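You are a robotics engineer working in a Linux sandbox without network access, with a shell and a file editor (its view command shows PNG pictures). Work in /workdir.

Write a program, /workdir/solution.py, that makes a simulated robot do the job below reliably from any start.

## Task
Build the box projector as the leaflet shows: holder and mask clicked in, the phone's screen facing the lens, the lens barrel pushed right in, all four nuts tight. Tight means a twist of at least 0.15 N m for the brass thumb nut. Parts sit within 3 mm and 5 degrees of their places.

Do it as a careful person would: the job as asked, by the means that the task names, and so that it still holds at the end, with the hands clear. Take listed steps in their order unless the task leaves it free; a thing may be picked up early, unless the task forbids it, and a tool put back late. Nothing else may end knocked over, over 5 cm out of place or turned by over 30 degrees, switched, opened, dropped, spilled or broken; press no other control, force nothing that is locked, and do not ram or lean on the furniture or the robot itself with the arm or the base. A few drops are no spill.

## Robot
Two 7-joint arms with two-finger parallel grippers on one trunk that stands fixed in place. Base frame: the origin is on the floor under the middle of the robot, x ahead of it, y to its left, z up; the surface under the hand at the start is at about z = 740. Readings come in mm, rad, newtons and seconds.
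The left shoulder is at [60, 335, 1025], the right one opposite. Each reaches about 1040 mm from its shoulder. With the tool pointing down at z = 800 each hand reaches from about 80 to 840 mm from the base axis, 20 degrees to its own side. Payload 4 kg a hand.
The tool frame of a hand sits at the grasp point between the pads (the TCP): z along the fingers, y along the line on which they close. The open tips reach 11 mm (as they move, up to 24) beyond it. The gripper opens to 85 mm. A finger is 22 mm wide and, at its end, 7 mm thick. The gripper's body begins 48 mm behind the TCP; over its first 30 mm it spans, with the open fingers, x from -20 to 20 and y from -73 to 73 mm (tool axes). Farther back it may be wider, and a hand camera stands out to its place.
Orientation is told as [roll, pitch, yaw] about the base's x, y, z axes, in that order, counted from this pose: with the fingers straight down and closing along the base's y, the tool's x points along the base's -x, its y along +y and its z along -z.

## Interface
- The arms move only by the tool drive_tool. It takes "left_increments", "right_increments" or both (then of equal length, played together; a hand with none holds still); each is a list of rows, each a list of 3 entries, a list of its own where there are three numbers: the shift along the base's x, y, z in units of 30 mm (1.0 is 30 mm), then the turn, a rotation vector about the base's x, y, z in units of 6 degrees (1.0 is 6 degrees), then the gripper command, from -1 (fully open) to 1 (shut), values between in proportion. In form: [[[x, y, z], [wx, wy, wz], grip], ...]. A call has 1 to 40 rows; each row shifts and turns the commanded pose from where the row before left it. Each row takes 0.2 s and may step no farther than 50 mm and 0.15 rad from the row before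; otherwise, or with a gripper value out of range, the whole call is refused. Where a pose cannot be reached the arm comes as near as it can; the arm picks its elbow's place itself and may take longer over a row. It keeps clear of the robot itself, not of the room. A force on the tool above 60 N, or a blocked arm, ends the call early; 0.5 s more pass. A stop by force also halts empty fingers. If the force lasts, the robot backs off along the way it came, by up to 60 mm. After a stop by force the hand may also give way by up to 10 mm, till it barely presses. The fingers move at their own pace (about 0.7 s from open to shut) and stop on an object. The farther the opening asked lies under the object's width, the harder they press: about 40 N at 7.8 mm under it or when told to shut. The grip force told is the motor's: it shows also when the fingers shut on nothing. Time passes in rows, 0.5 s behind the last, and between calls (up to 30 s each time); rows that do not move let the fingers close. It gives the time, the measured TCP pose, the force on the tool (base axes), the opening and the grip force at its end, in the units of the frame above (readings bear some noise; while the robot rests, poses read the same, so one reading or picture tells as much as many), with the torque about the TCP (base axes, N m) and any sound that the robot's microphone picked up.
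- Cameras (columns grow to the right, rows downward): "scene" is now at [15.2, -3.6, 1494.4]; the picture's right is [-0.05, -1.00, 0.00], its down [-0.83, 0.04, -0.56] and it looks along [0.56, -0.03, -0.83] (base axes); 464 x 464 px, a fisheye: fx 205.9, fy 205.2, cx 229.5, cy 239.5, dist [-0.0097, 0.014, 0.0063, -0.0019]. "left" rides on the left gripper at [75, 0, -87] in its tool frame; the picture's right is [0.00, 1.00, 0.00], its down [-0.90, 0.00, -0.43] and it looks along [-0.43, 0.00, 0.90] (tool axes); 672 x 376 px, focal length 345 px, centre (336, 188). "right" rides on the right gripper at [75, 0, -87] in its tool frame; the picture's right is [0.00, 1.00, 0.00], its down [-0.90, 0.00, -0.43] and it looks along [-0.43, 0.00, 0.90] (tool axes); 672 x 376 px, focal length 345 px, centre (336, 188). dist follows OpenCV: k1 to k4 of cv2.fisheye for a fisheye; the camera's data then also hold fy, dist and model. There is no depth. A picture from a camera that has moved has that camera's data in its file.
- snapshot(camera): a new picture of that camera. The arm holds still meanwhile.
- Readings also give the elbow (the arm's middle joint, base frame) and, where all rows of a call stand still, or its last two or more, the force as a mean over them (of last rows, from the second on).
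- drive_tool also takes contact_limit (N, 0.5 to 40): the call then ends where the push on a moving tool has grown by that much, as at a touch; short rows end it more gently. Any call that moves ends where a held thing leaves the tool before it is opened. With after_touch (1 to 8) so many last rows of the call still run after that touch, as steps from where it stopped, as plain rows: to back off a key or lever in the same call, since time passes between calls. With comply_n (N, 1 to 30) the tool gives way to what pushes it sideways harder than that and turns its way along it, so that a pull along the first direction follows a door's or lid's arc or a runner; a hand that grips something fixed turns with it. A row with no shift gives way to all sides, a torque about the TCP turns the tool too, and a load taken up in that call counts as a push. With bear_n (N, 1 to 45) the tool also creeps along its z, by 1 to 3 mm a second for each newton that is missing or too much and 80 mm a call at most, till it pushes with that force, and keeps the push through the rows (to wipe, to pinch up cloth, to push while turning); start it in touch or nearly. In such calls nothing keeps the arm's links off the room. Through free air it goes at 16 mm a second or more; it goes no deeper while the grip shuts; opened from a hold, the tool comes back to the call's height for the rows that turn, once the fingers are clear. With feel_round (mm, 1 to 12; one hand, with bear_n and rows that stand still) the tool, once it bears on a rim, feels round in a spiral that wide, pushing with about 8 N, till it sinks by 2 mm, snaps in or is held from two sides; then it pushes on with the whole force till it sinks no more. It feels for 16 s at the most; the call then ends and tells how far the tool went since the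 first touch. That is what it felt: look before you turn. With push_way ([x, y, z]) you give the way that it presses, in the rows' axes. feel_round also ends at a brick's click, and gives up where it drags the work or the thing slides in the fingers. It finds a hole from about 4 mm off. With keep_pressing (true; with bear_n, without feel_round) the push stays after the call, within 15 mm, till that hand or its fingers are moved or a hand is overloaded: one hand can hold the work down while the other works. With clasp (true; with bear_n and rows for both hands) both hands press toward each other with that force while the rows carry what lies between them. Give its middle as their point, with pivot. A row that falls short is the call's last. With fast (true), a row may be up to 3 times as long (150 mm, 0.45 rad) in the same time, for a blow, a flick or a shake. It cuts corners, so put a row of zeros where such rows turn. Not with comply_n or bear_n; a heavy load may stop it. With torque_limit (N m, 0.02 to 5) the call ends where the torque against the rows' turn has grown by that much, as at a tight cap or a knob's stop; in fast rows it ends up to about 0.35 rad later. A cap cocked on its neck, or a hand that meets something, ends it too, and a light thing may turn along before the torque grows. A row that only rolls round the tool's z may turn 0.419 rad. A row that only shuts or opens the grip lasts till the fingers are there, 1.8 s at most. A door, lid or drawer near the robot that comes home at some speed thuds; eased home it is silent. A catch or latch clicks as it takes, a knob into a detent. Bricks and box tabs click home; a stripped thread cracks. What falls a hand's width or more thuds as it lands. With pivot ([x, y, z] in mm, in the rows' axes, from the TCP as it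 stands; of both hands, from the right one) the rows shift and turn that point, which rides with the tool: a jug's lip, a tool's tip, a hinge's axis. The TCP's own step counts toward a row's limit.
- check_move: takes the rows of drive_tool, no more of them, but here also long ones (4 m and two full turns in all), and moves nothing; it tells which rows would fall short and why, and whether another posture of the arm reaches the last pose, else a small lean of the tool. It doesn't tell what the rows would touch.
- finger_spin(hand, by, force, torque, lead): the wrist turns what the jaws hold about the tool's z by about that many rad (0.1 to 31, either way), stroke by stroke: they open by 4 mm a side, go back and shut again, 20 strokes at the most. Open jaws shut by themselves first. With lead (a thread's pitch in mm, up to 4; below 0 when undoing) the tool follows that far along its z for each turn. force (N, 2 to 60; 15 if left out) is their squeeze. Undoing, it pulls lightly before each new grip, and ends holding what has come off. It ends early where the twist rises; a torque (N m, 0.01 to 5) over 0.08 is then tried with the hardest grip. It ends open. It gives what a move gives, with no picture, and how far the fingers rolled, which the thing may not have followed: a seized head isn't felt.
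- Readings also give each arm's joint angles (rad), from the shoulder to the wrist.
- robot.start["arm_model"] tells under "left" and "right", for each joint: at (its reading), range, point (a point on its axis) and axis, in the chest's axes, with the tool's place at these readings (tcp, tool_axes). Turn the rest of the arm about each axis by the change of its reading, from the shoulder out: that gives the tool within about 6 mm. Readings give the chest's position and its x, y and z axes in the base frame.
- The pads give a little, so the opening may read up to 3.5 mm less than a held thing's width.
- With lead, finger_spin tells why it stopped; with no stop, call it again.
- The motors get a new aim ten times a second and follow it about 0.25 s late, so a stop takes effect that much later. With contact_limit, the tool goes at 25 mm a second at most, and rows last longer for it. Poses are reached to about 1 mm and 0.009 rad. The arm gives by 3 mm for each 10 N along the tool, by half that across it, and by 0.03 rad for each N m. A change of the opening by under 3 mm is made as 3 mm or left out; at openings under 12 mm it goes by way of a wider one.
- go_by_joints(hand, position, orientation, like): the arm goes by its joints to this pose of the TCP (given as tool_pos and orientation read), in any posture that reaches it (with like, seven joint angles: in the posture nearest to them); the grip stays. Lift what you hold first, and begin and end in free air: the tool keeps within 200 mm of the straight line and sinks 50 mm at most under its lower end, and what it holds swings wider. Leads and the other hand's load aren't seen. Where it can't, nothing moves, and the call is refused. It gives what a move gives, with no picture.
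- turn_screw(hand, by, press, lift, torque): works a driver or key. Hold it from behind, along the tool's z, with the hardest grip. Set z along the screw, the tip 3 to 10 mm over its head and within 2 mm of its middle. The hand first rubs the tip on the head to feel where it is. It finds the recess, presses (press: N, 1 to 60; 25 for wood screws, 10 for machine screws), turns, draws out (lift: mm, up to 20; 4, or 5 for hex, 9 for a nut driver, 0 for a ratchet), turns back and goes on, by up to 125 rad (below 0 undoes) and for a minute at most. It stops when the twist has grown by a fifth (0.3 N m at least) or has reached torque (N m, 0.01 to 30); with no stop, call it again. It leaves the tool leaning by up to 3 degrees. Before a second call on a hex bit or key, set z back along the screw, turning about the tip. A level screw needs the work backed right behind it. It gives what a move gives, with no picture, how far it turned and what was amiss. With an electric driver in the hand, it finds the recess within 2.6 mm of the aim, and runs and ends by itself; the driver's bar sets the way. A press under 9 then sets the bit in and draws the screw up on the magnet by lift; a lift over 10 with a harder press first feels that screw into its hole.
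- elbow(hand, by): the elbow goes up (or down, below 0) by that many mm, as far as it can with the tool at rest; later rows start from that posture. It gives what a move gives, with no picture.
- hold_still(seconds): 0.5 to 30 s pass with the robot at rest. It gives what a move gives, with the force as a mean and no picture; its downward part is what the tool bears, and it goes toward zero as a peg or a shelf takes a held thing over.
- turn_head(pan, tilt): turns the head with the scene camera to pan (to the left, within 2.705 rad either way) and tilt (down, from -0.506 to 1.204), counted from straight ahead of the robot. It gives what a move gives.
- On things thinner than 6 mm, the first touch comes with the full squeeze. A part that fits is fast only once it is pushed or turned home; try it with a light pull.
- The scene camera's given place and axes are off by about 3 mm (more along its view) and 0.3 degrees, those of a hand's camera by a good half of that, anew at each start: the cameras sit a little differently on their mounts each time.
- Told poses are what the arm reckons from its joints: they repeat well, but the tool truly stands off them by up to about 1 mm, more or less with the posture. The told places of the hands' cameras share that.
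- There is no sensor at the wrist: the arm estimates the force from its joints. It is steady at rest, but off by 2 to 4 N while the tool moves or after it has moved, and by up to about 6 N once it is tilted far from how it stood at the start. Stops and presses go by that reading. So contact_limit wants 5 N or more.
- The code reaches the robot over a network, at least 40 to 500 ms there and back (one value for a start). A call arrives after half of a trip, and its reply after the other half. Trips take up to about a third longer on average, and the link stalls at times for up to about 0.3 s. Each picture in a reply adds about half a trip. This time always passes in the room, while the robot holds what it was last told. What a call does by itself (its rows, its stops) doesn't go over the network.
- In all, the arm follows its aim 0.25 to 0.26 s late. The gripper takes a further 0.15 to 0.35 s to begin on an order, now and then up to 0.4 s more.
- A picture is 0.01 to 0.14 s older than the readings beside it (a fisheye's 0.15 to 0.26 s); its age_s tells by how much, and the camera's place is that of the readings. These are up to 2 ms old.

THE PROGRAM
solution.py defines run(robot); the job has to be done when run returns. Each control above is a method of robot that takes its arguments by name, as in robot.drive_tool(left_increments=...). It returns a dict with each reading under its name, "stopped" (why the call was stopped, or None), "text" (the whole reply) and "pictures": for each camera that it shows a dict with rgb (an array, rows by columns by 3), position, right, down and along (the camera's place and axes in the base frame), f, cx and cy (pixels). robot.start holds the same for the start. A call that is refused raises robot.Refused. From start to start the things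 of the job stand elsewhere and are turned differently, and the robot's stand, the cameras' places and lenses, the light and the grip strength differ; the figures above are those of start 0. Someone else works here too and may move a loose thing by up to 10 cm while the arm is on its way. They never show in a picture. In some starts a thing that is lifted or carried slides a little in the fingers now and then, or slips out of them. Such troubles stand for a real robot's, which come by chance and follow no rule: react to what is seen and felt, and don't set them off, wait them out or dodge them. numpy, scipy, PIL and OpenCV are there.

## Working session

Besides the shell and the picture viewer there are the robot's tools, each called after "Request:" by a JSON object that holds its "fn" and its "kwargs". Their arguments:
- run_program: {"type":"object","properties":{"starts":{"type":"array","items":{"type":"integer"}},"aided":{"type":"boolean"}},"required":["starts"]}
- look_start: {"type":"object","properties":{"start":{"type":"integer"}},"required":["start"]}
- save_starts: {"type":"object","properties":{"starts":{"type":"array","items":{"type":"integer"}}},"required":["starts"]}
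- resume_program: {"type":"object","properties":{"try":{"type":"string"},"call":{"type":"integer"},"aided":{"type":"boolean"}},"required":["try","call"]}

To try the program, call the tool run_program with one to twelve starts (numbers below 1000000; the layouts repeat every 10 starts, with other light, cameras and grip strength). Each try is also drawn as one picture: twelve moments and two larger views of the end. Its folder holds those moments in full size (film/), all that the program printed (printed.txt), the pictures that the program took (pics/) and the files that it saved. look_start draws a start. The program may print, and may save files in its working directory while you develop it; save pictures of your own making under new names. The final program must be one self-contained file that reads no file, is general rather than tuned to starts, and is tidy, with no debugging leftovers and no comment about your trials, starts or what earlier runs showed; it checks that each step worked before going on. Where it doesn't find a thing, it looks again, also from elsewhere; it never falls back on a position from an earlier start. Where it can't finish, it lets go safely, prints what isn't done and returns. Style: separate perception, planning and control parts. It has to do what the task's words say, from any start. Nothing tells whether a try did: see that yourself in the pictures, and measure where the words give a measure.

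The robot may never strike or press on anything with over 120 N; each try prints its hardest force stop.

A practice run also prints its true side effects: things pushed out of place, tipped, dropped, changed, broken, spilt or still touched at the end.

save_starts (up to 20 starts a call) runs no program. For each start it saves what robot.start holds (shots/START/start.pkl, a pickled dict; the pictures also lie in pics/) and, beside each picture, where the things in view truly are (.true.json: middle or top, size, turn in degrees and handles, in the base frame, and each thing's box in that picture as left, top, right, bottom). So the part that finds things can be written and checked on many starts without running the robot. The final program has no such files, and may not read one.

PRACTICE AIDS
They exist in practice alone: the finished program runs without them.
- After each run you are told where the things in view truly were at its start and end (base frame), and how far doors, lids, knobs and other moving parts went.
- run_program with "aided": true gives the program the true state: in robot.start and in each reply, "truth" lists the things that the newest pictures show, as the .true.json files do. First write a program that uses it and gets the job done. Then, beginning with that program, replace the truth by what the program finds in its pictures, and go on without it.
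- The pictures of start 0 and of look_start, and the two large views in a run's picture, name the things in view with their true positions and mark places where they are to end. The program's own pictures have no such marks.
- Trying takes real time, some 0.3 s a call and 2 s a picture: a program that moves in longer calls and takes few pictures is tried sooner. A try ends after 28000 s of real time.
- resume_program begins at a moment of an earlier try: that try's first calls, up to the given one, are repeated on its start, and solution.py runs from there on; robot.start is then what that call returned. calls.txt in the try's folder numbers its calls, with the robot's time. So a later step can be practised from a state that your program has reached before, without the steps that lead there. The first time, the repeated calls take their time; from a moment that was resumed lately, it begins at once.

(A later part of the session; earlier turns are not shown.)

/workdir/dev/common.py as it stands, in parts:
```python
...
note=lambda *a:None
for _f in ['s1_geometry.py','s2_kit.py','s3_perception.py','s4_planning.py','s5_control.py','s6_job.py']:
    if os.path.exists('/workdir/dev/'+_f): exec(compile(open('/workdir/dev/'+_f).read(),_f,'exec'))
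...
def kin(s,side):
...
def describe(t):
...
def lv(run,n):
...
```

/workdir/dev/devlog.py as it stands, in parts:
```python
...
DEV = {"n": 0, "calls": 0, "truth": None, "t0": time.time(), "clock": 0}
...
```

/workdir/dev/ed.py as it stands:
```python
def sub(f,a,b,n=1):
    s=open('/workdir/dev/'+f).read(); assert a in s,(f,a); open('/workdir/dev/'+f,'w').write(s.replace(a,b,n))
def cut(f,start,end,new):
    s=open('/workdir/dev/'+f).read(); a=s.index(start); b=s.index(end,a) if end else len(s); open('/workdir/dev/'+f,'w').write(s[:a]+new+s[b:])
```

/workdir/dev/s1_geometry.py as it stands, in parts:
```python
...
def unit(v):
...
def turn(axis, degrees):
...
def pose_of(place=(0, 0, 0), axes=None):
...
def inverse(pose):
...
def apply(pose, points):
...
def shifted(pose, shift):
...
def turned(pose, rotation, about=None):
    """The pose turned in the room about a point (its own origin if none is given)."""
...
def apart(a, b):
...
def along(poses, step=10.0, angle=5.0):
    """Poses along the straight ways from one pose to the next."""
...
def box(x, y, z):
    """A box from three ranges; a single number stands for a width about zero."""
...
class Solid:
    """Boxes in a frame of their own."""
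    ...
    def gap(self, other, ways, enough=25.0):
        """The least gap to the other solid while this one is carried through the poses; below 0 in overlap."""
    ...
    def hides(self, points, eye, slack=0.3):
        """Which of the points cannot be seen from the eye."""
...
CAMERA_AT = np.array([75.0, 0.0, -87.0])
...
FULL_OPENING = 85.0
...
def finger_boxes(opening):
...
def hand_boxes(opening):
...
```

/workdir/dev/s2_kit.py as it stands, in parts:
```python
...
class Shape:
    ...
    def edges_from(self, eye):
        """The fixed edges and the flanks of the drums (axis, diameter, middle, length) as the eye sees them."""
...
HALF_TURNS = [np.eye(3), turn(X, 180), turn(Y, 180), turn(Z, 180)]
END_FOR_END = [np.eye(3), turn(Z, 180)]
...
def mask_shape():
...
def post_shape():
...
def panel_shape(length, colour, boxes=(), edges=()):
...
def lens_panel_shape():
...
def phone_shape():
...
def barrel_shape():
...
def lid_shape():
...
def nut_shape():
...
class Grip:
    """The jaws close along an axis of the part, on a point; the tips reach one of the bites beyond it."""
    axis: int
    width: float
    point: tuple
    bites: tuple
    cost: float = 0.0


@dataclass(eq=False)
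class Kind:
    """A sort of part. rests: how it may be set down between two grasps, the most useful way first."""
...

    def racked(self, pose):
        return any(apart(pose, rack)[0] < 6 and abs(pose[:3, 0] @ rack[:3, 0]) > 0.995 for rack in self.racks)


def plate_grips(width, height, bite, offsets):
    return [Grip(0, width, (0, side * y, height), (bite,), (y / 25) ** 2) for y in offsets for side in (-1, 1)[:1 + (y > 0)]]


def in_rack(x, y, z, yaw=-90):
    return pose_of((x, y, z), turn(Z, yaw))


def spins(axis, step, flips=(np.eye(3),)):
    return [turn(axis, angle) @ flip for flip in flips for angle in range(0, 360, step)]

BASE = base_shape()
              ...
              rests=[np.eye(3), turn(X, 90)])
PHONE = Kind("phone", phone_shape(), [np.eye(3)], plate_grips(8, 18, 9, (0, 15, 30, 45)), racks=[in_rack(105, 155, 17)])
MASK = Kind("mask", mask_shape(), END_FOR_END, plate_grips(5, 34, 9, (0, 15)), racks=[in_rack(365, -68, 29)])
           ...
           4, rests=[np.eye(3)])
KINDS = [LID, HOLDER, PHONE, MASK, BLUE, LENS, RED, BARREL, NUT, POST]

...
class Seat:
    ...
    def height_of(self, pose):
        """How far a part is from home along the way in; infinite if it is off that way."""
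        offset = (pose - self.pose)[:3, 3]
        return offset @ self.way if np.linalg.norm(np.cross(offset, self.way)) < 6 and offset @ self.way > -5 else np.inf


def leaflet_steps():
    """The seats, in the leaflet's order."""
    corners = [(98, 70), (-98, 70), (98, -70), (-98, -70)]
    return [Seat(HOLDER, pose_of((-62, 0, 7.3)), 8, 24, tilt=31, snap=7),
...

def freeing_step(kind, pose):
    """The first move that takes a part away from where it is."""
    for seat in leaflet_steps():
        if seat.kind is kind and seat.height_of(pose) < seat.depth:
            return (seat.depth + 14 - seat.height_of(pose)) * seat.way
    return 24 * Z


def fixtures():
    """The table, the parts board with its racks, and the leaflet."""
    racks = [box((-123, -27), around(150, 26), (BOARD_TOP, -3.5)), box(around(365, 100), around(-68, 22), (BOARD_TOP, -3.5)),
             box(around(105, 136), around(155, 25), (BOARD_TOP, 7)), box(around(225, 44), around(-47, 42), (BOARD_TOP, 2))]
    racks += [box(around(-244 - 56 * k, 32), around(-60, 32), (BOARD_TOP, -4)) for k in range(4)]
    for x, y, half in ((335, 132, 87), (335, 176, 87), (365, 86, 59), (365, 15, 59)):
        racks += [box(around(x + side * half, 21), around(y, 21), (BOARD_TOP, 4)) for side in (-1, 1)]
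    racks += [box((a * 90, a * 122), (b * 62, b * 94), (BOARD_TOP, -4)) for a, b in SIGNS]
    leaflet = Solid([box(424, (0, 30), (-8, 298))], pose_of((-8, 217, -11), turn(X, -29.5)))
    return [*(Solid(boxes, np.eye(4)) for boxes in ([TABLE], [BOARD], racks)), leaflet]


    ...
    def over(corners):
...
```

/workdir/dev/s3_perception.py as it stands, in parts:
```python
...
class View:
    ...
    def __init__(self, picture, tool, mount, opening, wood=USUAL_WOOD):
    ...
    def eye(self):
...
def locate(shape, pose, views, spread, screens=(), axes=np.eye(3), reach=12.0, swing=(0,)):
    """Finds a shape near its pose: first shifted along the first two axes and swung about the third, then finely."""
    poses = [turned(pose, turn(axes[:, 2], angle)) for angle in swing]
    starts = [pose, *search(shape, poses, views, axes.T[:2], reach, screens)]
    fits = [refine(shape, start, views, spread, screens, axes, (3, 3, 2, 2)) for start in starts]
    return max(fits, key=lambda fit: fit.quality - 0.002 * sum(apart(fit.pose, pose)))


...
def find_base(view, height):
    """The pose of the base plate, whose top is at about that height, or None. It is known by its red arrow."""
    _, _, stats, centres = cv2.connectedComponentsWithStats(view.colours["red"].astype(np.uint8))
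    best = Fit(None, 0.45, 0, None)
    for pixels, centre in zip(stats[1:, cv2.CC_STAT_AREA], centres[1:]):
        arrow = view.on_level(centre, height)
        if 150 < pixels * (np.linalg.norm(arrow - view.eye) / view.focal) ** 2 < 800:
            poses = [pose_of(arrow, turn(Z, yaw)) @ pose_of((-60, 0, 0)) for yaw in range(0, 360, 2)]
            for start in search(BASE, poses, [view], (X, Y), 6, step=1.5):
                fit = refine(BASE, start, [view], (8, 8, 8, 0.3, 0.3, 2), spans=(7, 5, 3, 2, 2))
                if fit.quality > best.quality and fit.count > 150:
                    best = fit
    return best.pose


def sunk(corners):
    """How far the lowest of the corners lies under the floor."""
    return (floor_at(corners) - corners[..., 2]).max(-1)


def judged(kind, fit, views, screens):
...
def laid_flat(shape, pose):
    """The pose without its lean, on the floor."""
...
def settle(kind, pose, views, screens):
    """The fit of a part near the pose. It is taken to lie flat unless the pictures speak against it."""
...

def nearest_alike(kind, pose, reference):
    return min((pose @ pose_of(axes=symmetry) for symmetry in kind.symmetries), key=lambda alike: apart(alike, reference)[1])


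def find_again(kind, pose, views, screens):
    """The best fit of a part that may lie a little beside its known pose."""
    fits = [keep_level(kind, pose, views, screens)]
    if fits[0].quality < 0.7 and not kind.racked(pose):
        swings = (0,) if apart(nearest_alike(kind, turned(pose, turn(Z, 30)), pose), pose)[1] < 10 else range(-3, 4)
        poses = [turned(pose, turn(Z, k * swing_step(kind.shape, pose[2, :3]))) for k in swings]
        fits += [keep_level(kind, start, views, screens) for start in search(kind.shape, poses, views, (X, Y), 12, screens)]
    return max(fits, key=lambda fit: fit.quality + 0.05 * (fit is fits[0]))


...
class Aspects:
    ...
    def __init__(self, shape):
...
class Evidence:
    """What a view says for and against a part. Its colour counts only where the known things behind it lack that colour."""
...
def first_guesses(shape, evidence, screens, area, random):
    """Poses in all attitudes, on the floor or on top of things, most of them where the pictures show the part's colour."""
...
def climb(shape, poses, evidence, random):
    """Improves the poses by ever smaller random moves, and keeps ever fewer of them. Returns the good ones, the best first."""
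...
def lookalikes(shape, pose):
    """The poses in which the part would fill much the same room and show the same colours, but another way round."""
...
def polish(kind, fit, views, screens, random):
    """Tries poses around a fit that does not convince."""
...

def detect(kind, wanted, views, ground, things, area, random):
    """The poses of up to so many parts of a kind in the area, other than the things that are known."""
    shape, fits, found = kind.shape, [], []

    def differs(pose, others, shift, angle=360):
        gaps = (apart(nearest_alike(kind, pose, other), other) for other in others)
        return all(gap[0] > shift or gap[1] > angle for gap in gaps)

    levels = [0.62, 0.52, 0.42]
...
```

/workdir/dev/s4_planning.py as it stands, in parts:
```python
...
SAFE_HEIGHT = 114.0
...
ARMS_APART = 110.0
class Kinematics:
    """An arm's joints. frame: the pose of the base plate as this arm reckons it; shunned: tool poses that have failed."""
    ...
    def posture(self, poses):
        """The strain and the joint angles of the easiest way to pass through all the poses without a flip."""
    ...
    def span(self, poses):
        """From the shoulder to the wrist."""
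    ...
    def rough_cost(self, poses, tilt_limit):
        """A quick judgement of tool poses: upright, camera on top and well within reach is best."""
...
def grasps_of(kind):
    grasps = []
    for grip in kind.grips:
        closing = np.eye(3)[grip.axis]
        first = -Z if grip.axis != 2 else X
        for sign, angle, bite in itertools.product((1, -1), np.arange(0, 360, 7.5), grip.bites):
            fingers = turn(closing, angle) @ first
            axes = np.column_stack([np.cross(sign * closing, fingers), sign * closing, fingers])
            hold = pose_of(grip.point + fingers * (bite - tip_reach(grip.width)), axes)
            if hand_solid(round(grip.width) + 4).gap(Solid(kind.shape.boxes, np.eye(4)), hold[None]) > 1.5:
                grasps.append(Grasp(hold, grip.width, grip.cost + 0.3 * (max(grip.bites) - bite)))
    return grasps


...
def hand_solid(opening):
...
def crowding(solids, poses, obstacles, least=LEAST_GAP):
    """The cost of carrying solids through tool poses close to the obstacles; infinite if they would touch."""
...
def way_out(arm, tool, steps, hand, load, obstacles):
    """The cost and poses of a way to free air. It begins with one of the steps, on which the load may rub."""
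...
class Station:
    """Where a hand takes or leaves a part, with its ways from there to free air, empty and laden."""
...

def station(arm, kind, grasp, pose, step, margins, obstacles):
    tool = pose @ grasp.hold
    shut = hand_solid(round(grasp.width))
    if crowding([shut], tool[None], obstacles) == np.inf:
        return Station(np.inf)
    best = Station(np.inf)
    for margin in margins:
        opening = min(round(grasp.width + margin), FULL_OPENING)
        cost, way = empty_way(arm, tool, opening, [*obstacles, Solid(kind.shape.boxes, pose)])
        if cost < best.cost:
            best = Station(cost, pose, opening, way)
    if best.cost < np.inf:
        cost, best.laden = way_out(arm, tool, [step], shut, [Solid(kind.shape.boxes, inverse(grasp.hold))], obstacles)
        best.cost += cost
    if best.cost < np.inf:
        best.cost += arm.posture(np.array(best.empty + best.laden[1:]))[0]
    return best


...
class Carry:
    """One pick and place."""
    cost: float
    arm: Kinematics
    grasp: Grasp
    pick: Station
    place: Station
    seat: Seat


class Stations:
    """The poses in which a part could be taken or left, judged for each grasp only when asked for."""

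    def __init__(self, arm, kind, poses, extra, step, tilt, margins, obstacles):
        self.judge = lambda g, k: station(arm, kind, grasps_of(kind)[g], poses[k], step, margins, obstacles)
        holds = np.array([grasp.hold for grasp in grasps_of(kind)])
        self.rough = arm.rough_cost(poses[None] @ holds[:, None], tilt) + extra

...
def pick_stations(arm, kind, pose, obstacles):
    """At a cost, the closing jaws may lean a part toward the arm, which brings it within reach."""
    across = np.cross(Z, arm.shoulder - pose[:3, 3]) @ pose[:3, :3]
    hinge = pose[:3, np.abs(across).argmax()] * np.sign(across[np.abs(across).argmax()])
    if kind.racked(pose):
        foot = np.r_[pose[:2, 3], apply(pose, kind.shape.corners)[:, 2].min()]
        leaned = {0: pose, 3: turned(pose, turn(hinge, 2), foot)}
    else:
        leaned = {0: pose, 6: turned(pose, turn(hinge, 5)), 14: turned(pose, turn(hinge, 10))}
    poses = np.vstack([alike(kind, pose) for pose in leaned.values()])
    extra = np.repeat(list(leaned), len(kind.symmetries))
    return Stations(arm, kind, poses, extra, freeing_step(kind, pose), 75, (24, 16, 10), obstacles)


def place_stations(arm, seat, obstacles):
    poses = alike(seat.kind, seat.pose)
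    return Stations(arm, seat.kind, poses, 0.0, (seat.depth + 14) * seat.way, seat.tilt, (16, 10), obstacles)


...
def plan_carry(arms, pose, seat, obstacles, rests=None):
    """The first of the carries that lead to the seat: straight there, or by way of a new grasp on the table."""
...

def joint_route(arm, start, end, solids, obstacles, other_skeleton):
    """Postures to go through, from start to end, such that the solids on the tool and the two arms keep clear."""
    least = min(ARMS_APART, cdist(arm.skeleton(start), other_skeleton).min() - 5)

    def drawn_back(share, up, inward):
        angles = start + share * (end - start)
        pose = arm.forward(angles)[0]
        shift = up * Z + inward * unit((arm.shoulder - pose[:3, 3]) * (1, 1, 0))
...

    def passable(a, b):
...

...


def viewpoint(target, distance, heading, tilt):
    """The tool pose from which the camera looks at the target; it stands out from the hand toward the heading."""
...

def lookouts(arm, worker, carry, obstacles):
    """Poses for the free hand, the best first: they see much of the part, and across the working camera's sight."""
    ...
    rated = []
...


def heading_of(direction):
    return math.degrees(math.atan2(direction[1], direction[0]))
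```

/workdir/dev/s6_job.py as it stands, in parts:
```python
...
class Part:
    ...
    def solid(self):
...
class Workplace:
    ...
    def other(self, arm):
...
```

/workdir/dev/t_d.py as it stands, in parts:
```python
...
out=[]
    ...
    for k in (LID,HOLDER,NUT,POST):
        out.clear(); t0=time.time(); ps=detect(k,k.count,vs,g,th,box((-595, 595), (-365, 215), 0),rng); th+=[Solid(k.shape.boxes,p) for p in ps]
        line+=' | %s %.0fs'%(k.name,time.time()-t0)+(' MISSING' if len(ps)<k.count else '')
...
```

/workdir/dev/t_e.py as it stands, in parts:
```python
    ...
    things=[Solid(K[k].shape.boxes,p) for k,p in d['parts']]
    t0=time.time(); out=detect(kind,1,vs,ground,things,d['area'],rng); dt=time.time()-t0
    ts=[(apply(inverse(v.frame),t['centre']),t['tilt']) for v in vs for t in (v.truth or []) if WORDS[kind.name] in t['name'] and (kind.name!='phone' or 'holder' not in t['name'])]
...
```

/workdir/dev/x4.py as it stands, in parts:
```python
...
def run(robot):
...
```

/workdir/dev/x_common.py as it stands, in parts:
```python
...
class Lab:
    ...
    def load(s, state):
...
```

```bash
cd /workdir/dev; cat > e13.py <<'EOF'
from ed import *
f='s2_kit.py'
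sub(f,'''    """The jaws close along an axis of the part, on a point; the tips reach one of the bites beyond it."""
    axis: int
    width: float
    point: tuple
    bites: tuple
    cost: float = 0.0
''','''    """The jaws close along an axis of the part, on a point; the tips reach one of the bites beyond it.
    edgewise: they take a plate by its thin edges."""
    axis: int
    width: float
    point: tuple
    bites: tuple
    cost: float = 0.0
    edgewise: bool = False
''')
cut(f,"def plate_grips(","def in_rack",'''def plate_grips(width, height, bite, offsets):
    return [Grip(0, width, (0, side * y, height), (bite,), (y / 25) ** 2) for y in offsets for side in (-1, 1)[:1 + (y > 0)]]


def edge_grips(width, bite, offsets, height=0):
    """For a plate that has fallen over."""
    return [Grip(2, width, (0, side * y, height), (bite + 4, bite), 8 + y / 25, True) for y in offsets for side in (-1, 1)[:1 + (y > 0)]]


''')
cut(f,"PHONE = Kind(","KINDS = [",'''PHONE = Kind("phone", phone_shape(), HALF_TURNS[:2], plate_grips(8, 18, 9, (0, 15, 30, 45)) + edge_grips(58, 2.5, (0, 20, 38)),
             racks=[in_rack(105, 155, 17)])
MASK = Kind("mask", mask_shape(), END_FOR_END,
            plate_grips(5, 34, 9, (0, 15, 48)) + plate_grips(5, -26, 9, (0, 48)) + edge_grips(72, 1.2, (45,), 4) + edge_grips(80, 1.2, (0,)),
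            racks=[in_rack(365, -68, 29)])
POST = Kind("post", post_shape(), spins(Z, 90, HALF_TURNS[:2]),
            [Grip(0, 20, (0, 0, z), bites, cost) for z, bites, cost in ((27, (10,), 0), (20, (7, 5), 0.5), (5, (7, 5), 1))],
            4, rests=[np.eye(3)])
BLUE = Kind("blue panel", panel_shape(184, "blue"), HALF_TURNS, plate_grips(4, 27, 10, (0, 20, 40, 80)) + edge_grips(76, 0.7, (0, 25, 50, 75)),
            2, [in_rack(335, 132, 26), in_rack(335, 176, 26)])
RED = Kind("plain red panel", panel_shape(128, "red"), HALF_TURNS, plate_grips(4, 27, 10, (0, 15, 52)) + edge_grips(76, 0.7, (0, 25, 48)),
           racks=[in_rack(365, 86, 26)])
LENS = Kind("lens panel", lens_panel_shape(), HALF_TURNS, plate_grips(14, 27, 10, (0,)) + plate_grips(4, 27, 10, (50,)) + edge_grips(76, 1.5, (0, 25, 48)),
            racks=[in_rack(365, 15, 26)])
BARREL = Kind("lens barrel", barrel_shape(), spins(X, 30), [Grip(1, 57, (25, 0, 0), (7,)), Grip(1, 57, (17, 0, 0), (7,), 4), Grip(1, 50, (-12, 0, 0), (7,), 6)],
              racks=[in_rack(225, -49, 21)])
LID = Kind("lid", lid_shape(), END_FOR_END, [Grip(1, 18, (0, 0, 5), (7,))], rests=[np.eye(3)])
NUT = Kind("nut", nut_shape(), spins(Z, 15), [Grip(1, 24.5, (0, 0, 1), (4.5,)), Grip(1, 24.5, (0, 0, 1), (1,), 2)],
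           4, rests=[np.eye(3), turn(X, 90)])
''')
cut(f,"def freeing_step(","def fixtures",'''def freeing_steps(kind, pose):
    """The first moves that could take a part away from where it is, the best first."""
    for seat in leaflet_steps():
        if seat.kind is kind and seat.holds(pose):
            return [(seat.depth + 14 - seat.height_of(pose)) * seat.way]
    return [24 * Z] + [24 * Z + 12 * side for side in (X, -X, Y, -Y) if not kind.racked(pose)]


''')
sub(f,'''        return offset @ self.way if np.linalg.norm(np.cross(offset, self.way)) < 6 and offset @ self.way > -5 else np.inf
''','''        return offset @ self.way if np.linalg.norm(np.cross(offset, self.way)) < 6 and offset @ self.way > -5 else np.inf

    def holds(self, pose):
        """Whether a part is on its way in, the right way round."""
        return self.height_of(pose) < self.depth + self.thread / 2 and apart(self.kind.nearest_alike(self.pose, pose), pose)[1] < 12
''')
sub(f,'''    def racked(self, pose):
''','''    def alike(self, pose):
        """The poses that are as good as this one."""
        return np.array([pose @ pose_of(axes=symmetry) for symmetry in self.symmetries])

    def nearest_alike(self, pose, reference):
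        alike = self.alike(pose)
        return alike[(alike[:, :3, :3] * reference[:3, :3]).sum((1, 2)).argmax()]

    def racked(self, pose):
''')
f='s3_perception.py'
cut(f,"def nearest_alike(","def find_again","")
sub(f,"nearest_alike(kind, turned(pose, turn(Z, 30)), pose)","kind.nearest_alike(turned(pose, turn(Z, 30)), pose)")
sub(f,"nearest_alike(kind, pose, other)","kind.nearest_alike(pose, other)")
sub(f,"fit.quality - 0.002 * sum(apart(fit.pose, pose))","fit.quality - min(0.012 * sum(apart(fit.pose, pose)), 0.1)")
cut(f,"def detect(",None,'''def detect(kind, wanted, views, ground, things, area, hints, random):
    """The poses of up to so many parts of a kind, other than the things that are known: at the hints, or anywhere in the area."""
    shape, found = kind.shape, []
    size = np.ptp(shape.corners, axis=0).max()

    def differs(pose, others, shift, angle=360):
        gaps = (apart(kind.nearest_alike(pose, other), other) for other in others)
        return all(gap[0] > shift or gap[1] > angle for gap in gaps)

    def is_free(pose):
        rivals = [solid.pose for solid in (*things, *found) if solid.extent.max() < 0.7 * size]
        return differs(pose, rivals, 10) and all(Solid(shape.boxes, pose).gap(other, np.eye(4)[None]) > -3 for other in found)

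    def candidates(screens):
        evidence = [Evidence(view, shape, ground, [*things, *found]) for view in views]
        tried, level = [], []
        for pose in climb(shape, first_guesses(shape, evidence, screens, area, random), evidence, random):
            if len(tried) < 3 + 4 * wanted and is_free(pose):
                for variant in lookalikes(shape, pose) if differs(pose, tried, 20) else [pose]:
                    flat = laid_flat(shape, variant)
                    tried += [variant] if differs(variant, tried, 4, 12) else []
                    level += [flat] if differs(flat, level, 10, 20) and not differs(flat, [variant], 15, 30) else []
        return [settle(kind, pose, views, screens) for pose in tried] + [find_again(kind, pose, views, screens) for pose in level]

    fits = [fit(kind, pose, views, ground + things) for pose in hints for fit in (keep_level, settle)]
    levels = [0.62, 0.52, 0.4]
    while levels and len(found) < wanted:
        screens, best = [*ground, *things, *found], []
        fits += candidates(screens)
        note("  fits", [(f.pose[:3, 3].round().tolist(), round(f.quality, 2)) for f in sorted(fits, key=lambda fit: -fit.quality)[:8]])  #DEV
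        for fit in sorted(fits, key=lambda fit: -fit.quality):
            if len(best) + len(found) < wanted and is_free(fit.pose) and differs(fit.pose, [other.pose for other in best], 19):
                best.append(polish(kind, fit, views, screens, random))
        fits += best
        good = [fit for fit in best if fit.quality > levels[0] and is_free(fit.pose)]
        levels = levels if good else levels[1:]
        for fit in good:
            if is_free(fit.pose):
                note("detected", kind.name, fit.pose[:3, 3], fit.pose[2, :3], "q %.2f" % fit.quality, fit.count)  #DEV
                found.append(Solid(shape.boxes, fit.pose))
    return [solid.pose for solid in found]
''')
sub('t_d.py',"box((-595, 595), (-365, 215), 0),rng","box((-595, 595), (-365, 215), 0),[],rng")
sub('t_e.py',"d['area'],rng","d['area'],[],rng")

f='s4_planning.py'
sub(f,'''    width: float
    cost: float


@functools''','''    width: float
    cost: float
    edgewise: bool


@functools''')
sub(f,"grip.cost + 0.3 * (max(grip.bites) - bite))","grip.cost + 0.3 * (max(grip.bites) - bite), grip.edgewise)")
sub(f,"def station(arm, kind, grasp, pose, step, margins, obstacles):","def station(arm, kind, grasp, pose, steps, margins, obstacles):")
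sub(f,"way_out(arm, tool, [step], shut,","way_out(arm, tool, steps, shut,")
sub(f,'''    """One pick and place."""
    cost: float
    arm: Kinematics
    grasp: Grasp
    pick: Station
    place: Station
    seat: Seat
''','''    """One pick and place. It ends in a seat, or in the air, where the other hand takes over with its onward carry."""
    cost: float
    arm: Kinematics
    grasp: Grasp
    pick: Station
    place: Station
    seat: Seat = None
    onward: "Carry" = None
''')
sub(f,'''    def __init__(self, arm, kind, poses, extra, step, tilt, margins, obstacles):
        self.judge = lambda g, k: station(arm, kind, grasps_of(kind)[g], poses[k], step, margins, obstacles)
        holds = np.array([grasp.hold for grasp in grasps_of(kind)])
''','''    def __init__(self, arm, kind, poses, extra, steps, tilt, margins, obstacles):
        self.grasps = grasps_of(kind)
        self.judge = lambda g, k: station(arm, kind, self.grasps[g], poses[k], steps, margins, obstacles)
        holds = np.array([grasp.hold for grasp in self.grasps])
''')
sub(f,'''        return best


def alike(kind, pose):
    return np.array([pose @ pose_of(axes=symmetry) for symmetry in kind.symmetries])
''','''        return best

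    def cheapest(self, count, limit=60.0):
        """So many grasps that work, each with its best station."""
        order = np.argsort([grasp.cost + rough.min() for grasp, rough in zip(self.grasps, self.rough)])
        options = ((self.grasps[g], self.best(g, limit)) for g in order)
        return list(itertools.islice((option for option in options if option[1].cost < limit), count))
''')
sub(f,"np.vstack([alike(kind, pose) for pose in leaned.values()])","np.vstack([kind.alike(pose) for pose in leaned.values()])")
sub(f,"freeing_step(kind, pose), 75,","freeing_steps(kind, pose), 75,")
sub(f,'''    poses = alike(seat.kind, seat.pose)
    return Stations(arm, seat.kind, poses, 0.0, (seat.depth + 14) * seat.way, seat.tilt, (16, 10), obstacles)''','''    poses = seat.kind.alike(seat.pose)
    return Stations(arm, seat.kind, poses, 0.0, [(seat.depth + 14) * seat.way], seat.tilt, (16, 10), obstacles)''')
sub(f,'''def joint_route(''','''def in_the_air(grasp, pose):
    """The station at which a hand gives or takes a part in free air."""
    tool = pose @ grasp.hold
    clear = shifted(tool, -70 * tool[:3, 2])
    return Station(0.0, pose, min(round(grasp.width + 24), FULL_OPENING), [tool, clear, clear], [tool] * 3)


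def meeting(kind, giver, given, taker, taken):
    """The stations of both hands for a handover between these grasps, in front of the base plate; or None."""
    stations = [in_the_air(grasp, np.eye(4)) for grasp in (given, taken)]
    for still, moving in (stations, stations[::-1]):
        if crowding([hand_solid(moving.opening)], along(moving.empty[:2]), [Solid(hand_boxes(still.opening), still.empty[0])], 7) == np.inf:
            return None
    line = (taken.hold - given.hold) @ (0, 0, -Kinematics.WRIST, 1)
    onto = Rotation.align_vectors([taker.shoulder - giver.shoulder], [line[:3]])[0].as_matrix()
    spot = np.r_[(taker.shoulder + giver.shoulder)[0] / 2, -150, SAFE_HEIGHT + np.linalg.norm(kind.shape.corners, axis=1).max()]
    poses = np.array([pose_of(spot, turn(Z, yaw) @ turn(X, roll) @ onto) for yaw in (0, -30, 30) for roll in range(0, 360, 15)])
    costs = giver.rough_cost(poses @ given.hold, 100) + taker.rough_cost(poses @ taken.hold, 100)
    for pose in poses[np.argsort(costs)[:min(8, np.isfinite(costs).sum())]]:
        stations = [in_the_air(grasp, pose) for grasp in (given, taken)]
        if all(arm.posture(np.array(station.empty[:2]))[0] < 8 for arm, station in zip((giver, taker), stations)):
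            return stations
    return None


def plan_handover(arms, pose, seat, obstacles):
    """A carry for one arm from the pose to the other hand, with that hand's onward carry to the seat; or None."""
    kind, options = seat.kind, []
    for giver, taker in itertools.permutations(arms):
        picks = pick_stations(giver, kind, pose, obstacles).cheapest(16)
        places = place_stations(taker, seat, obstacles).cheapest(30) if picks else []
        options += [(given.cost + pick.cost + taken.cost + place.cost, giver, given, pick, taker, taken, place)
                    for given, pick in picks for taken, place in places]
    for cost, giver, given, pick, taker, taken, place in sorted(options, key=lambda option: option[0]):
        for same in kind.alike(np.eye(4)):
            turned_grasp = dataclasses.replace(taken, hold=same @ taken.hold)
            stations = meeting(kind, giver, given, taker, turned_grasp)
            if stations is not None:
                place = dataclasses.replace(place, pose=place.pose @ inverse(same))
                return Carry(cost, giver, given, pick, stations[0], onward=Carry(cost, taker, turned_grasp, stations[1], place, seat))
    return None


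def joint_route(''')
cut(f,"def lookouts(","def heading_of",'''def sight_of(shape, pose, eye, screens):
    """How well an eye tells shifts of the shape: the information that its edges give, as a 3 x 3 matrix."""
    edges = shape.edges_from(apply(inverse(pose), eye))
    points = apply(pose, edges[:, :3])
    seen = ~np.any([solid.hides(points, eye) for solid in (Solid(shape.boxes, pose), *screens)], axis=0)
    rays = points[seen] - eye
    normals = np.cross(edges[seen, 3:6] @ pose[:3, :3].T, unit(rays))
    weights = np.linalg.norm(normals, axis=1) ** 2 / (1 + seen.sum() / 100)
    return (normals.T * weights * (300 / np.linalg.norm(rays, axis=1)) ** 2) @ normals


def lookouts(arm, worker, carry, obstacles):
    """Poses for the free hand, the best first: they show what the working hand's camera cannot tell."""
    shape, place, hand = carry.seat.kind.shape, carry.place, hand_solid(FULL_OPENING)
    busy = hand_solid(place.opening)
    swept = [*along(place.empty[::-1]), *along(place.laden)]
    if carry.seat.thread:
        swept += [turned(place.laden[0], turn(Z, angle)) for angle in range(0, 360, 15)]
    skeleton = worker.skeleton(worker.posture(np.array(place.empty + place.laden[1:]))[1])
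    moments = []
    for working in place.laden[:2]:
        pose = working @ inverse(carry.grasp.hold)
        own = sight_of(shape, pose, apply(working, CAMERA_AT), [Solid(finger_boxes(round(carry.grasp.width)), working), *obstacles])
        moments.append((pose, 0.05 * own + 0.5 * np.eye(3), [Solid(busy.boxes, working), *obstacles]))
    rated = []
    for distance, heading in itertools.product((320, 380), range(0, 360, 15)):
        tool = viewpoint(np.r_[place.pose[:2, 3] / 2, 70], distance, heading, -38)
        if arm.span(tool) > arm.LONGEST - 15 or crowding([hand], tool[None], obstacles, 8.9) == np.inf:
            continue
        strain, angles = arm.posture(tool[None])
        if strain == np.inf or cdist(arm.skeleton(angles), skeleton).min() < ARMS_APART + 25:
            continue
        if busy.gap(Solid(hand.boxes, tool), np.array(swept), 30.0) < 30:
            continue
        doubt = sum(np.trace(np.linalg.inv(own + sight_of(shape, pose, apply(tool, CAMERA_AT), screens))) for pose, own, screens in moments)
        rated.append((doubt * (1 + strain / 16), tool))
    return [tool for _, tool in sorted(rated, key=lambda rating: rating[0])]


''')
EOF
python e13.py; cat > t_p.py <<'EOF'
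"""plans for the dropped poses, in a realistic state of the build"""
from common import *
import common,glob,sys,time
K={k.name:k for k in KINDS}
if not os.path.exists('dropped.pkl'):
    rng=np.random.default_rng(0); out=[]
    for f in sorted(glob.glob('/workdir/runs/017_start*/drop*.pkl')):
        d=pickle.load(open(f,'rb')); run=f.split('/')[-2]; kind=K[d['kind']]; vs=[lv(run,n) for n in d['views']]
        ps=detect(kind,1,vs,[Solid(BASE.boxes,np.eye(4)),*fixtures()],[Solid(K[k].shape.boxes,p) for k,p in d['parts']],d['area'],[],rng)
        if ps: out.append((int(run[-1]),d['views'][0],kind.name,ps[0]))
    pickle.dump(out,open('dropped.pkl','wb'))
def state(s,kind,pose):
    steps=leaflet_steps(); i=[k for k,st in enumerate(steps) if st.kind is kind][0]
    obs=[Solid(BASE.boxes,np.eye(4)),*fixtures()]; parts=[Solid(st.kind.shape.boxes,st.pose) for st in steps[:i]]
    later={st.kind.name for st in steps[i:]}
    loose=[Solid(K[k].shape.boxes,p) for k,p in pickle.load(open('found%d.pkl'%s,'rb')) if k in later and (k!=kind.name or (kind is BLUE and p[1,3]>150))]
    return steps[i],obs+parts+loose,min([Solid(kind.shape.boxes,pose).gap(o,np.eye(4)[None]) for o in parts] or [9])
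if __name__=='__main__':
  for s,n,name,pose in pickle.load(open('dropped.pkl','rb')):
    if len(sys.argv)>1 and name not in sys.argv[1].split(',') and '%d:%d'%(s,n) not in sys.argv[1].split(','): continue
    kind=K[name]; arms=[kin(s,'left'),kin(s,'right')]; seat,obs,g=state(s,kind,pose)
    if g<-3: obs=[o for o in obs[:5]]+[o for o in obs[5:] if Solid(kind.shape.boxes,pose).gap(o,np.eye(4)[None])>-3]
    t0=time.time(); c=plan_carry(arms,pose,seat,obs); t1=time.time(); how='direct' if c and c.seat is seat else 'rest'
    if c is None: c=plan_handover(arms,pose,seat,obs); how='handover'
    npk=[len(pick_stations(a,kind,pose,obs).cheapest(16)) for a in arms] if c is None else ''
    print('%d:%d'%(s,n),name,pose[:3,3].round(),pose[2,:3].round(1),'(clash)' if g<-3 else '',(how,c.arm.side,round(c.cost,1),c.grasp.width,describe(c.pick.laden[0])[:8]) if c else 'NONE picks %s'%npk,'%.1f %.1fs'%(t1-t0,time.time()-t1),flush=True)
EOF
export OMP_NUM_THREADS=1 OPENBLAS_NUM_THREADS=1; timeout 570 python t_p.py xx; ls -la dropped.pkl
```

```text
-rw-r--r-- 1 agent agent 11188 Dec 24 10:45 dropped.pkl
```

```bash
cd /workdir/dev; export OMP_NUM_THREADS=1 OPENBLAS_NUM_THREADS=1; (timeout 550 python t_p.py "nut,post,holder,lid,lens barrel" > /tmp/a.txt 2>&1 &); timeout 550 python t_p.py "phone,mask,blue panel,plain red panel,lens panel" > /tmp/b.txt 2>&1; cat /tmp/a.txt /tmp/b.txt
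```

```text
0:20 nut [98. 70. 93.] [-0. -0.  1.]  ('direct', 'right', np.float64(2.8), 24.5, 'tilt   2') 1.0 0.0s
0:34 post [70. 47. 40.] [-0. -0.  1.]  ('direct', 'right', np.float64(0.9), 20, 'tilt   0') 0.4 0.0s
0:41 lens barrel [135.  -0.  18.] [ 0.9 -0.3 -0.2]  ('direct', 'right', np.float64(10.4), 57, 'tilt  19') 2.0 0.0s
0:48 lid [-321.  102.    0.] [-0.  0.  1.]  ('direct', 'left', np.float64(0.7), 18, 'tilt   0') 0.2 0.0s
1:14 nut [-144.   40.   -5.] [-0.  0.  1.]  ('direct', 'left', np.float64(6.9), 24.5, 'tilt   0') 0.8 0.0s
1:28 post [-203.   87.   -3.] [-0.  1. -0.]  ('rest', 'left', np.float64(37.0), 20, 'tilt  40') 0.8 0.0s
1:42 holder [-67.  63.  15.] [-0. -0.  1.]  ('direct', 'left', np.float64(1.9), 26, 'tilt   0') 1.6 0.0s
2:20 nut [-66.  39.   6.] [-0. -0.  1.] (clash) NONE picks [0, 0] 11.1 1.6s
2:27 lens barrel [224. -79.  16.] [0. 1. 0.]  ('direct', 'right', np.float64(5.9), 57, 'tilt  15') 0.7 0.0s
2:34 post [ -8. -20.  10.] [-1.  0. -0.] (clash) ('rest', 'right', np.float64(18.5), 20, 'tilt  15') 1.6 0.0s
2:48 lid [-165.   73.   59.] [0.5 0.  0.8]  ('direct', 'left', np.float64(3.2), 18, 'tilt  26') 0.4 0.0s
3:19 nut [-156.  -54.   -6.] [-0. -0. -1.]  NONE picks [6, 0] 3.2 2.2s
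3:26 lens barrel [221. -97.  14.] [0. 1. 0.]  ('direct', 'right', np.float64(5.2), 57, 'tilt  15') 0.7 0.0s
3:33 post [ -64. -221.   19.] [-0.  0.  1.]  ('direct', 'left', np.float64(1.3), 20, 'tilt   8') 0.1 0.0s
3:47 holder [-27.  -4.  12.] [-1. -0.  0.]  ('rest', 'right', np.float64(19.1), 23, 'tilt  30') 3.1 0.0s
4:19 nut [98. 70. 94.] [-0.  0.  1.]  ('direct', 'right', np.float64(3.1), 24.5, 'tilt   1') 1.0 0.0s
4:34 post [-10.  99.  28.] [-0. -0. -1.]  ('direct', 'left', np.float64(1.1), 20, 'tilt   7') 0.1 0.0s
4:50 lens barrel [129.   6.  19.] [ 0.9 -0.4 -0.2] (clash) ('direct', 'right', np.float64(6.6), 57, 'tilt  23') 0.7 0.0s
5:21 nut [-137.   91.   -5.] [-0. -0.  1.]  ('direct', 'left', np.float64(8.9), 24.5, 'tilt   0') 0.9 0.0s
5:35 post [-327.  -30.   28.] [-0.  0. -1.]  ('direct', 'left', np.float64(0.9), 20, 'tilt   8') 0.1 0.0s
5:47 holder [-58.  -2.  16.] [-0.4 -0.1  0.9]  ('direct', 'left', np.float64(1.3), 26, 'tilt  22') 0.1 0.0s
6:18 nut [ 21. -36.   7.] [-0.  0.  1.] (clash) NONE picks [0, 0] 13.5 1.9s
0:13 lens panel [98. -1. 37.] [0. 0. 1.] (clash) ('direct', 'left', np.float64(1.3), 14, 'tilt   0') 0.9 0.0s
0:27 blue panel [ 93. 110.  25.] [-0. -0. -1.]  ('direct', 'left', np.float64(2.8), 4, 'tilt  15') 2.0 0.0s
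0:55 plain red panel [365.  87.  26.] [0. 0. 1.]  ('direct', 'right', np.float64(1.7), 4, 'tilt   8') 0.8 0.0s
1:21 phone [-75. -47.  28.] [-0.  0.  1.] (clash) ('direct', 'left', np.float64(0.7), 8, 'tilt   0') 1.1 0.0s
1:35 blue panel [335. 132.  26.] [-0.  0.  1.]  ('direct', 'right', np.float64(8.0), 4, 'tilt  30') 0.4 0.0s
1:49 mask [240.   4.  28.] [-0.  0.  1.]  ('direct', 'right', np.float64(1.7), 5, 'tilt  15') 0.8 0.0s
2:13 lens panel [365.  48.  15.] [1.  0.  0.3]  NONE picks [0, 0] 0.0 10.6s
2:41 blue panel [335. 153.  33.] [0.6 0.  0.8]  NONE picks [0, 0] 0.0 10.6s
3:12 blue panel [261. 132.  40.] [-0.   0.2 -1. ]  ('direct', 'right', np.float64(7.3), 4, 'tilt  31') 0.5 0.0s
3:40 plain red panel [146.  77.  26.] [ 0. -0. -1.]  ('direct', 'right', np.float64(3.7), 4, 'tilt  23') 0.1 0.0s
3:54 mask [66. 10.  2.] [-1.  0. -0.]  NONE picks [0, 0] 0.0 0.9s
4:12 mask [214.   4.  27.] [-0.1 -0.   1. ]  ('direct', 'right', np.float64(1.6), 5, 'tilt   5') 0.2 0.0s
4:26 blue panel [332. 134.  34.] [0.1 0.1 1. ]  ('direct', 'right', np.float64(2.4), 4, 'tilt  10') 0.3 0.0s
4:41 phone [-13. 102.   2.] [-1.  -0.1 -0. ]  ('handover', 'left', np.float64(16.9), 58, 'tilt   3') 0.0 2.7s
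5:12 mask [365. -67.  28.] [-0.  0.  1.]  ('direct', 'left', np.float64(1.7), 5, 'tilt  15') 0.1 0.0s
5:28 plain red panel [364.  87.  26.] [-0.  0. -1.]  ('direct', 'right', np.float64(6.7), 4, 'tilt  30') 0.2 0.0s
5:42 blue panel [-16.   9.   1.] [-1. -0.  0.] (clash) NONE picks [0, 0] 0.0 5.2s
5:54 lens panel [97. -0. 38.] [-0.  0. -1.] (clash) ('direct', 'left', np.float64(1.1), 14, 'tilt   0') 0.1 0.0s
6:11 blue panel [108. 124.  15.] [-0.7 -0.   0.7]  NONE picks [0, 0] 0.0 7.2s
6:25 lens panel [365.  15.  26.] [-0.  0.  1.]  ('direct', 'right', np.float64(0.8), 14, 'tilt   0') 0.1 0.0s
7:26 blue panel [338. 115.  26.] [ 0. -0. -1.]  ('direct', 'right', np.float64(7.7), 4, 'tilt  23') 1.6 0.0s
7:40 phone [  18. -144.   -5.] [-1.   0.1 -0. ]  ('handover', 'left', np.float64(11.4), 58, 'tilt   8') 0.0 4.8s
7:54 plain red panel [140. 102.   3.] [-1.  -0.2 -0. ]  ('handover', 'right', np.float64(16.5), 76, 'tilt   4') 0.0 3.3s
8:12 phone [-86.  32.   4.] [-1.  0. -0.] (clash) NONE picks [0, 0] 0.0 1.2s
8:26 lens panel [247.  20.   0.] [ 1.  -0.1 -0.1]  ('handover', 'left', np.float64(19.9), 76, 'tilt   3') 0.0 4.8s
8:54 mask [264.  45.   7.] [ 1.   0.1 -0.2]  NONE picks [0, 0] 0.0 5.7s
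9:13 lens panel [164.  17.  -2.] [-1.   0.1  0. ]  NONE picks [16, 16] 0.0 14.6s
9:42 blue panel [334. 154.  33.] [-0.6  0.  -0.8]  NONE picks [0, 0] 0.0 9.6s
9:56 plain red panel [365.  49.   6.] [ 1. -0. -0.]  ('handover', 'left', np.float64(17.5), 76, 'tilt  45') 0.0 6.4s
```

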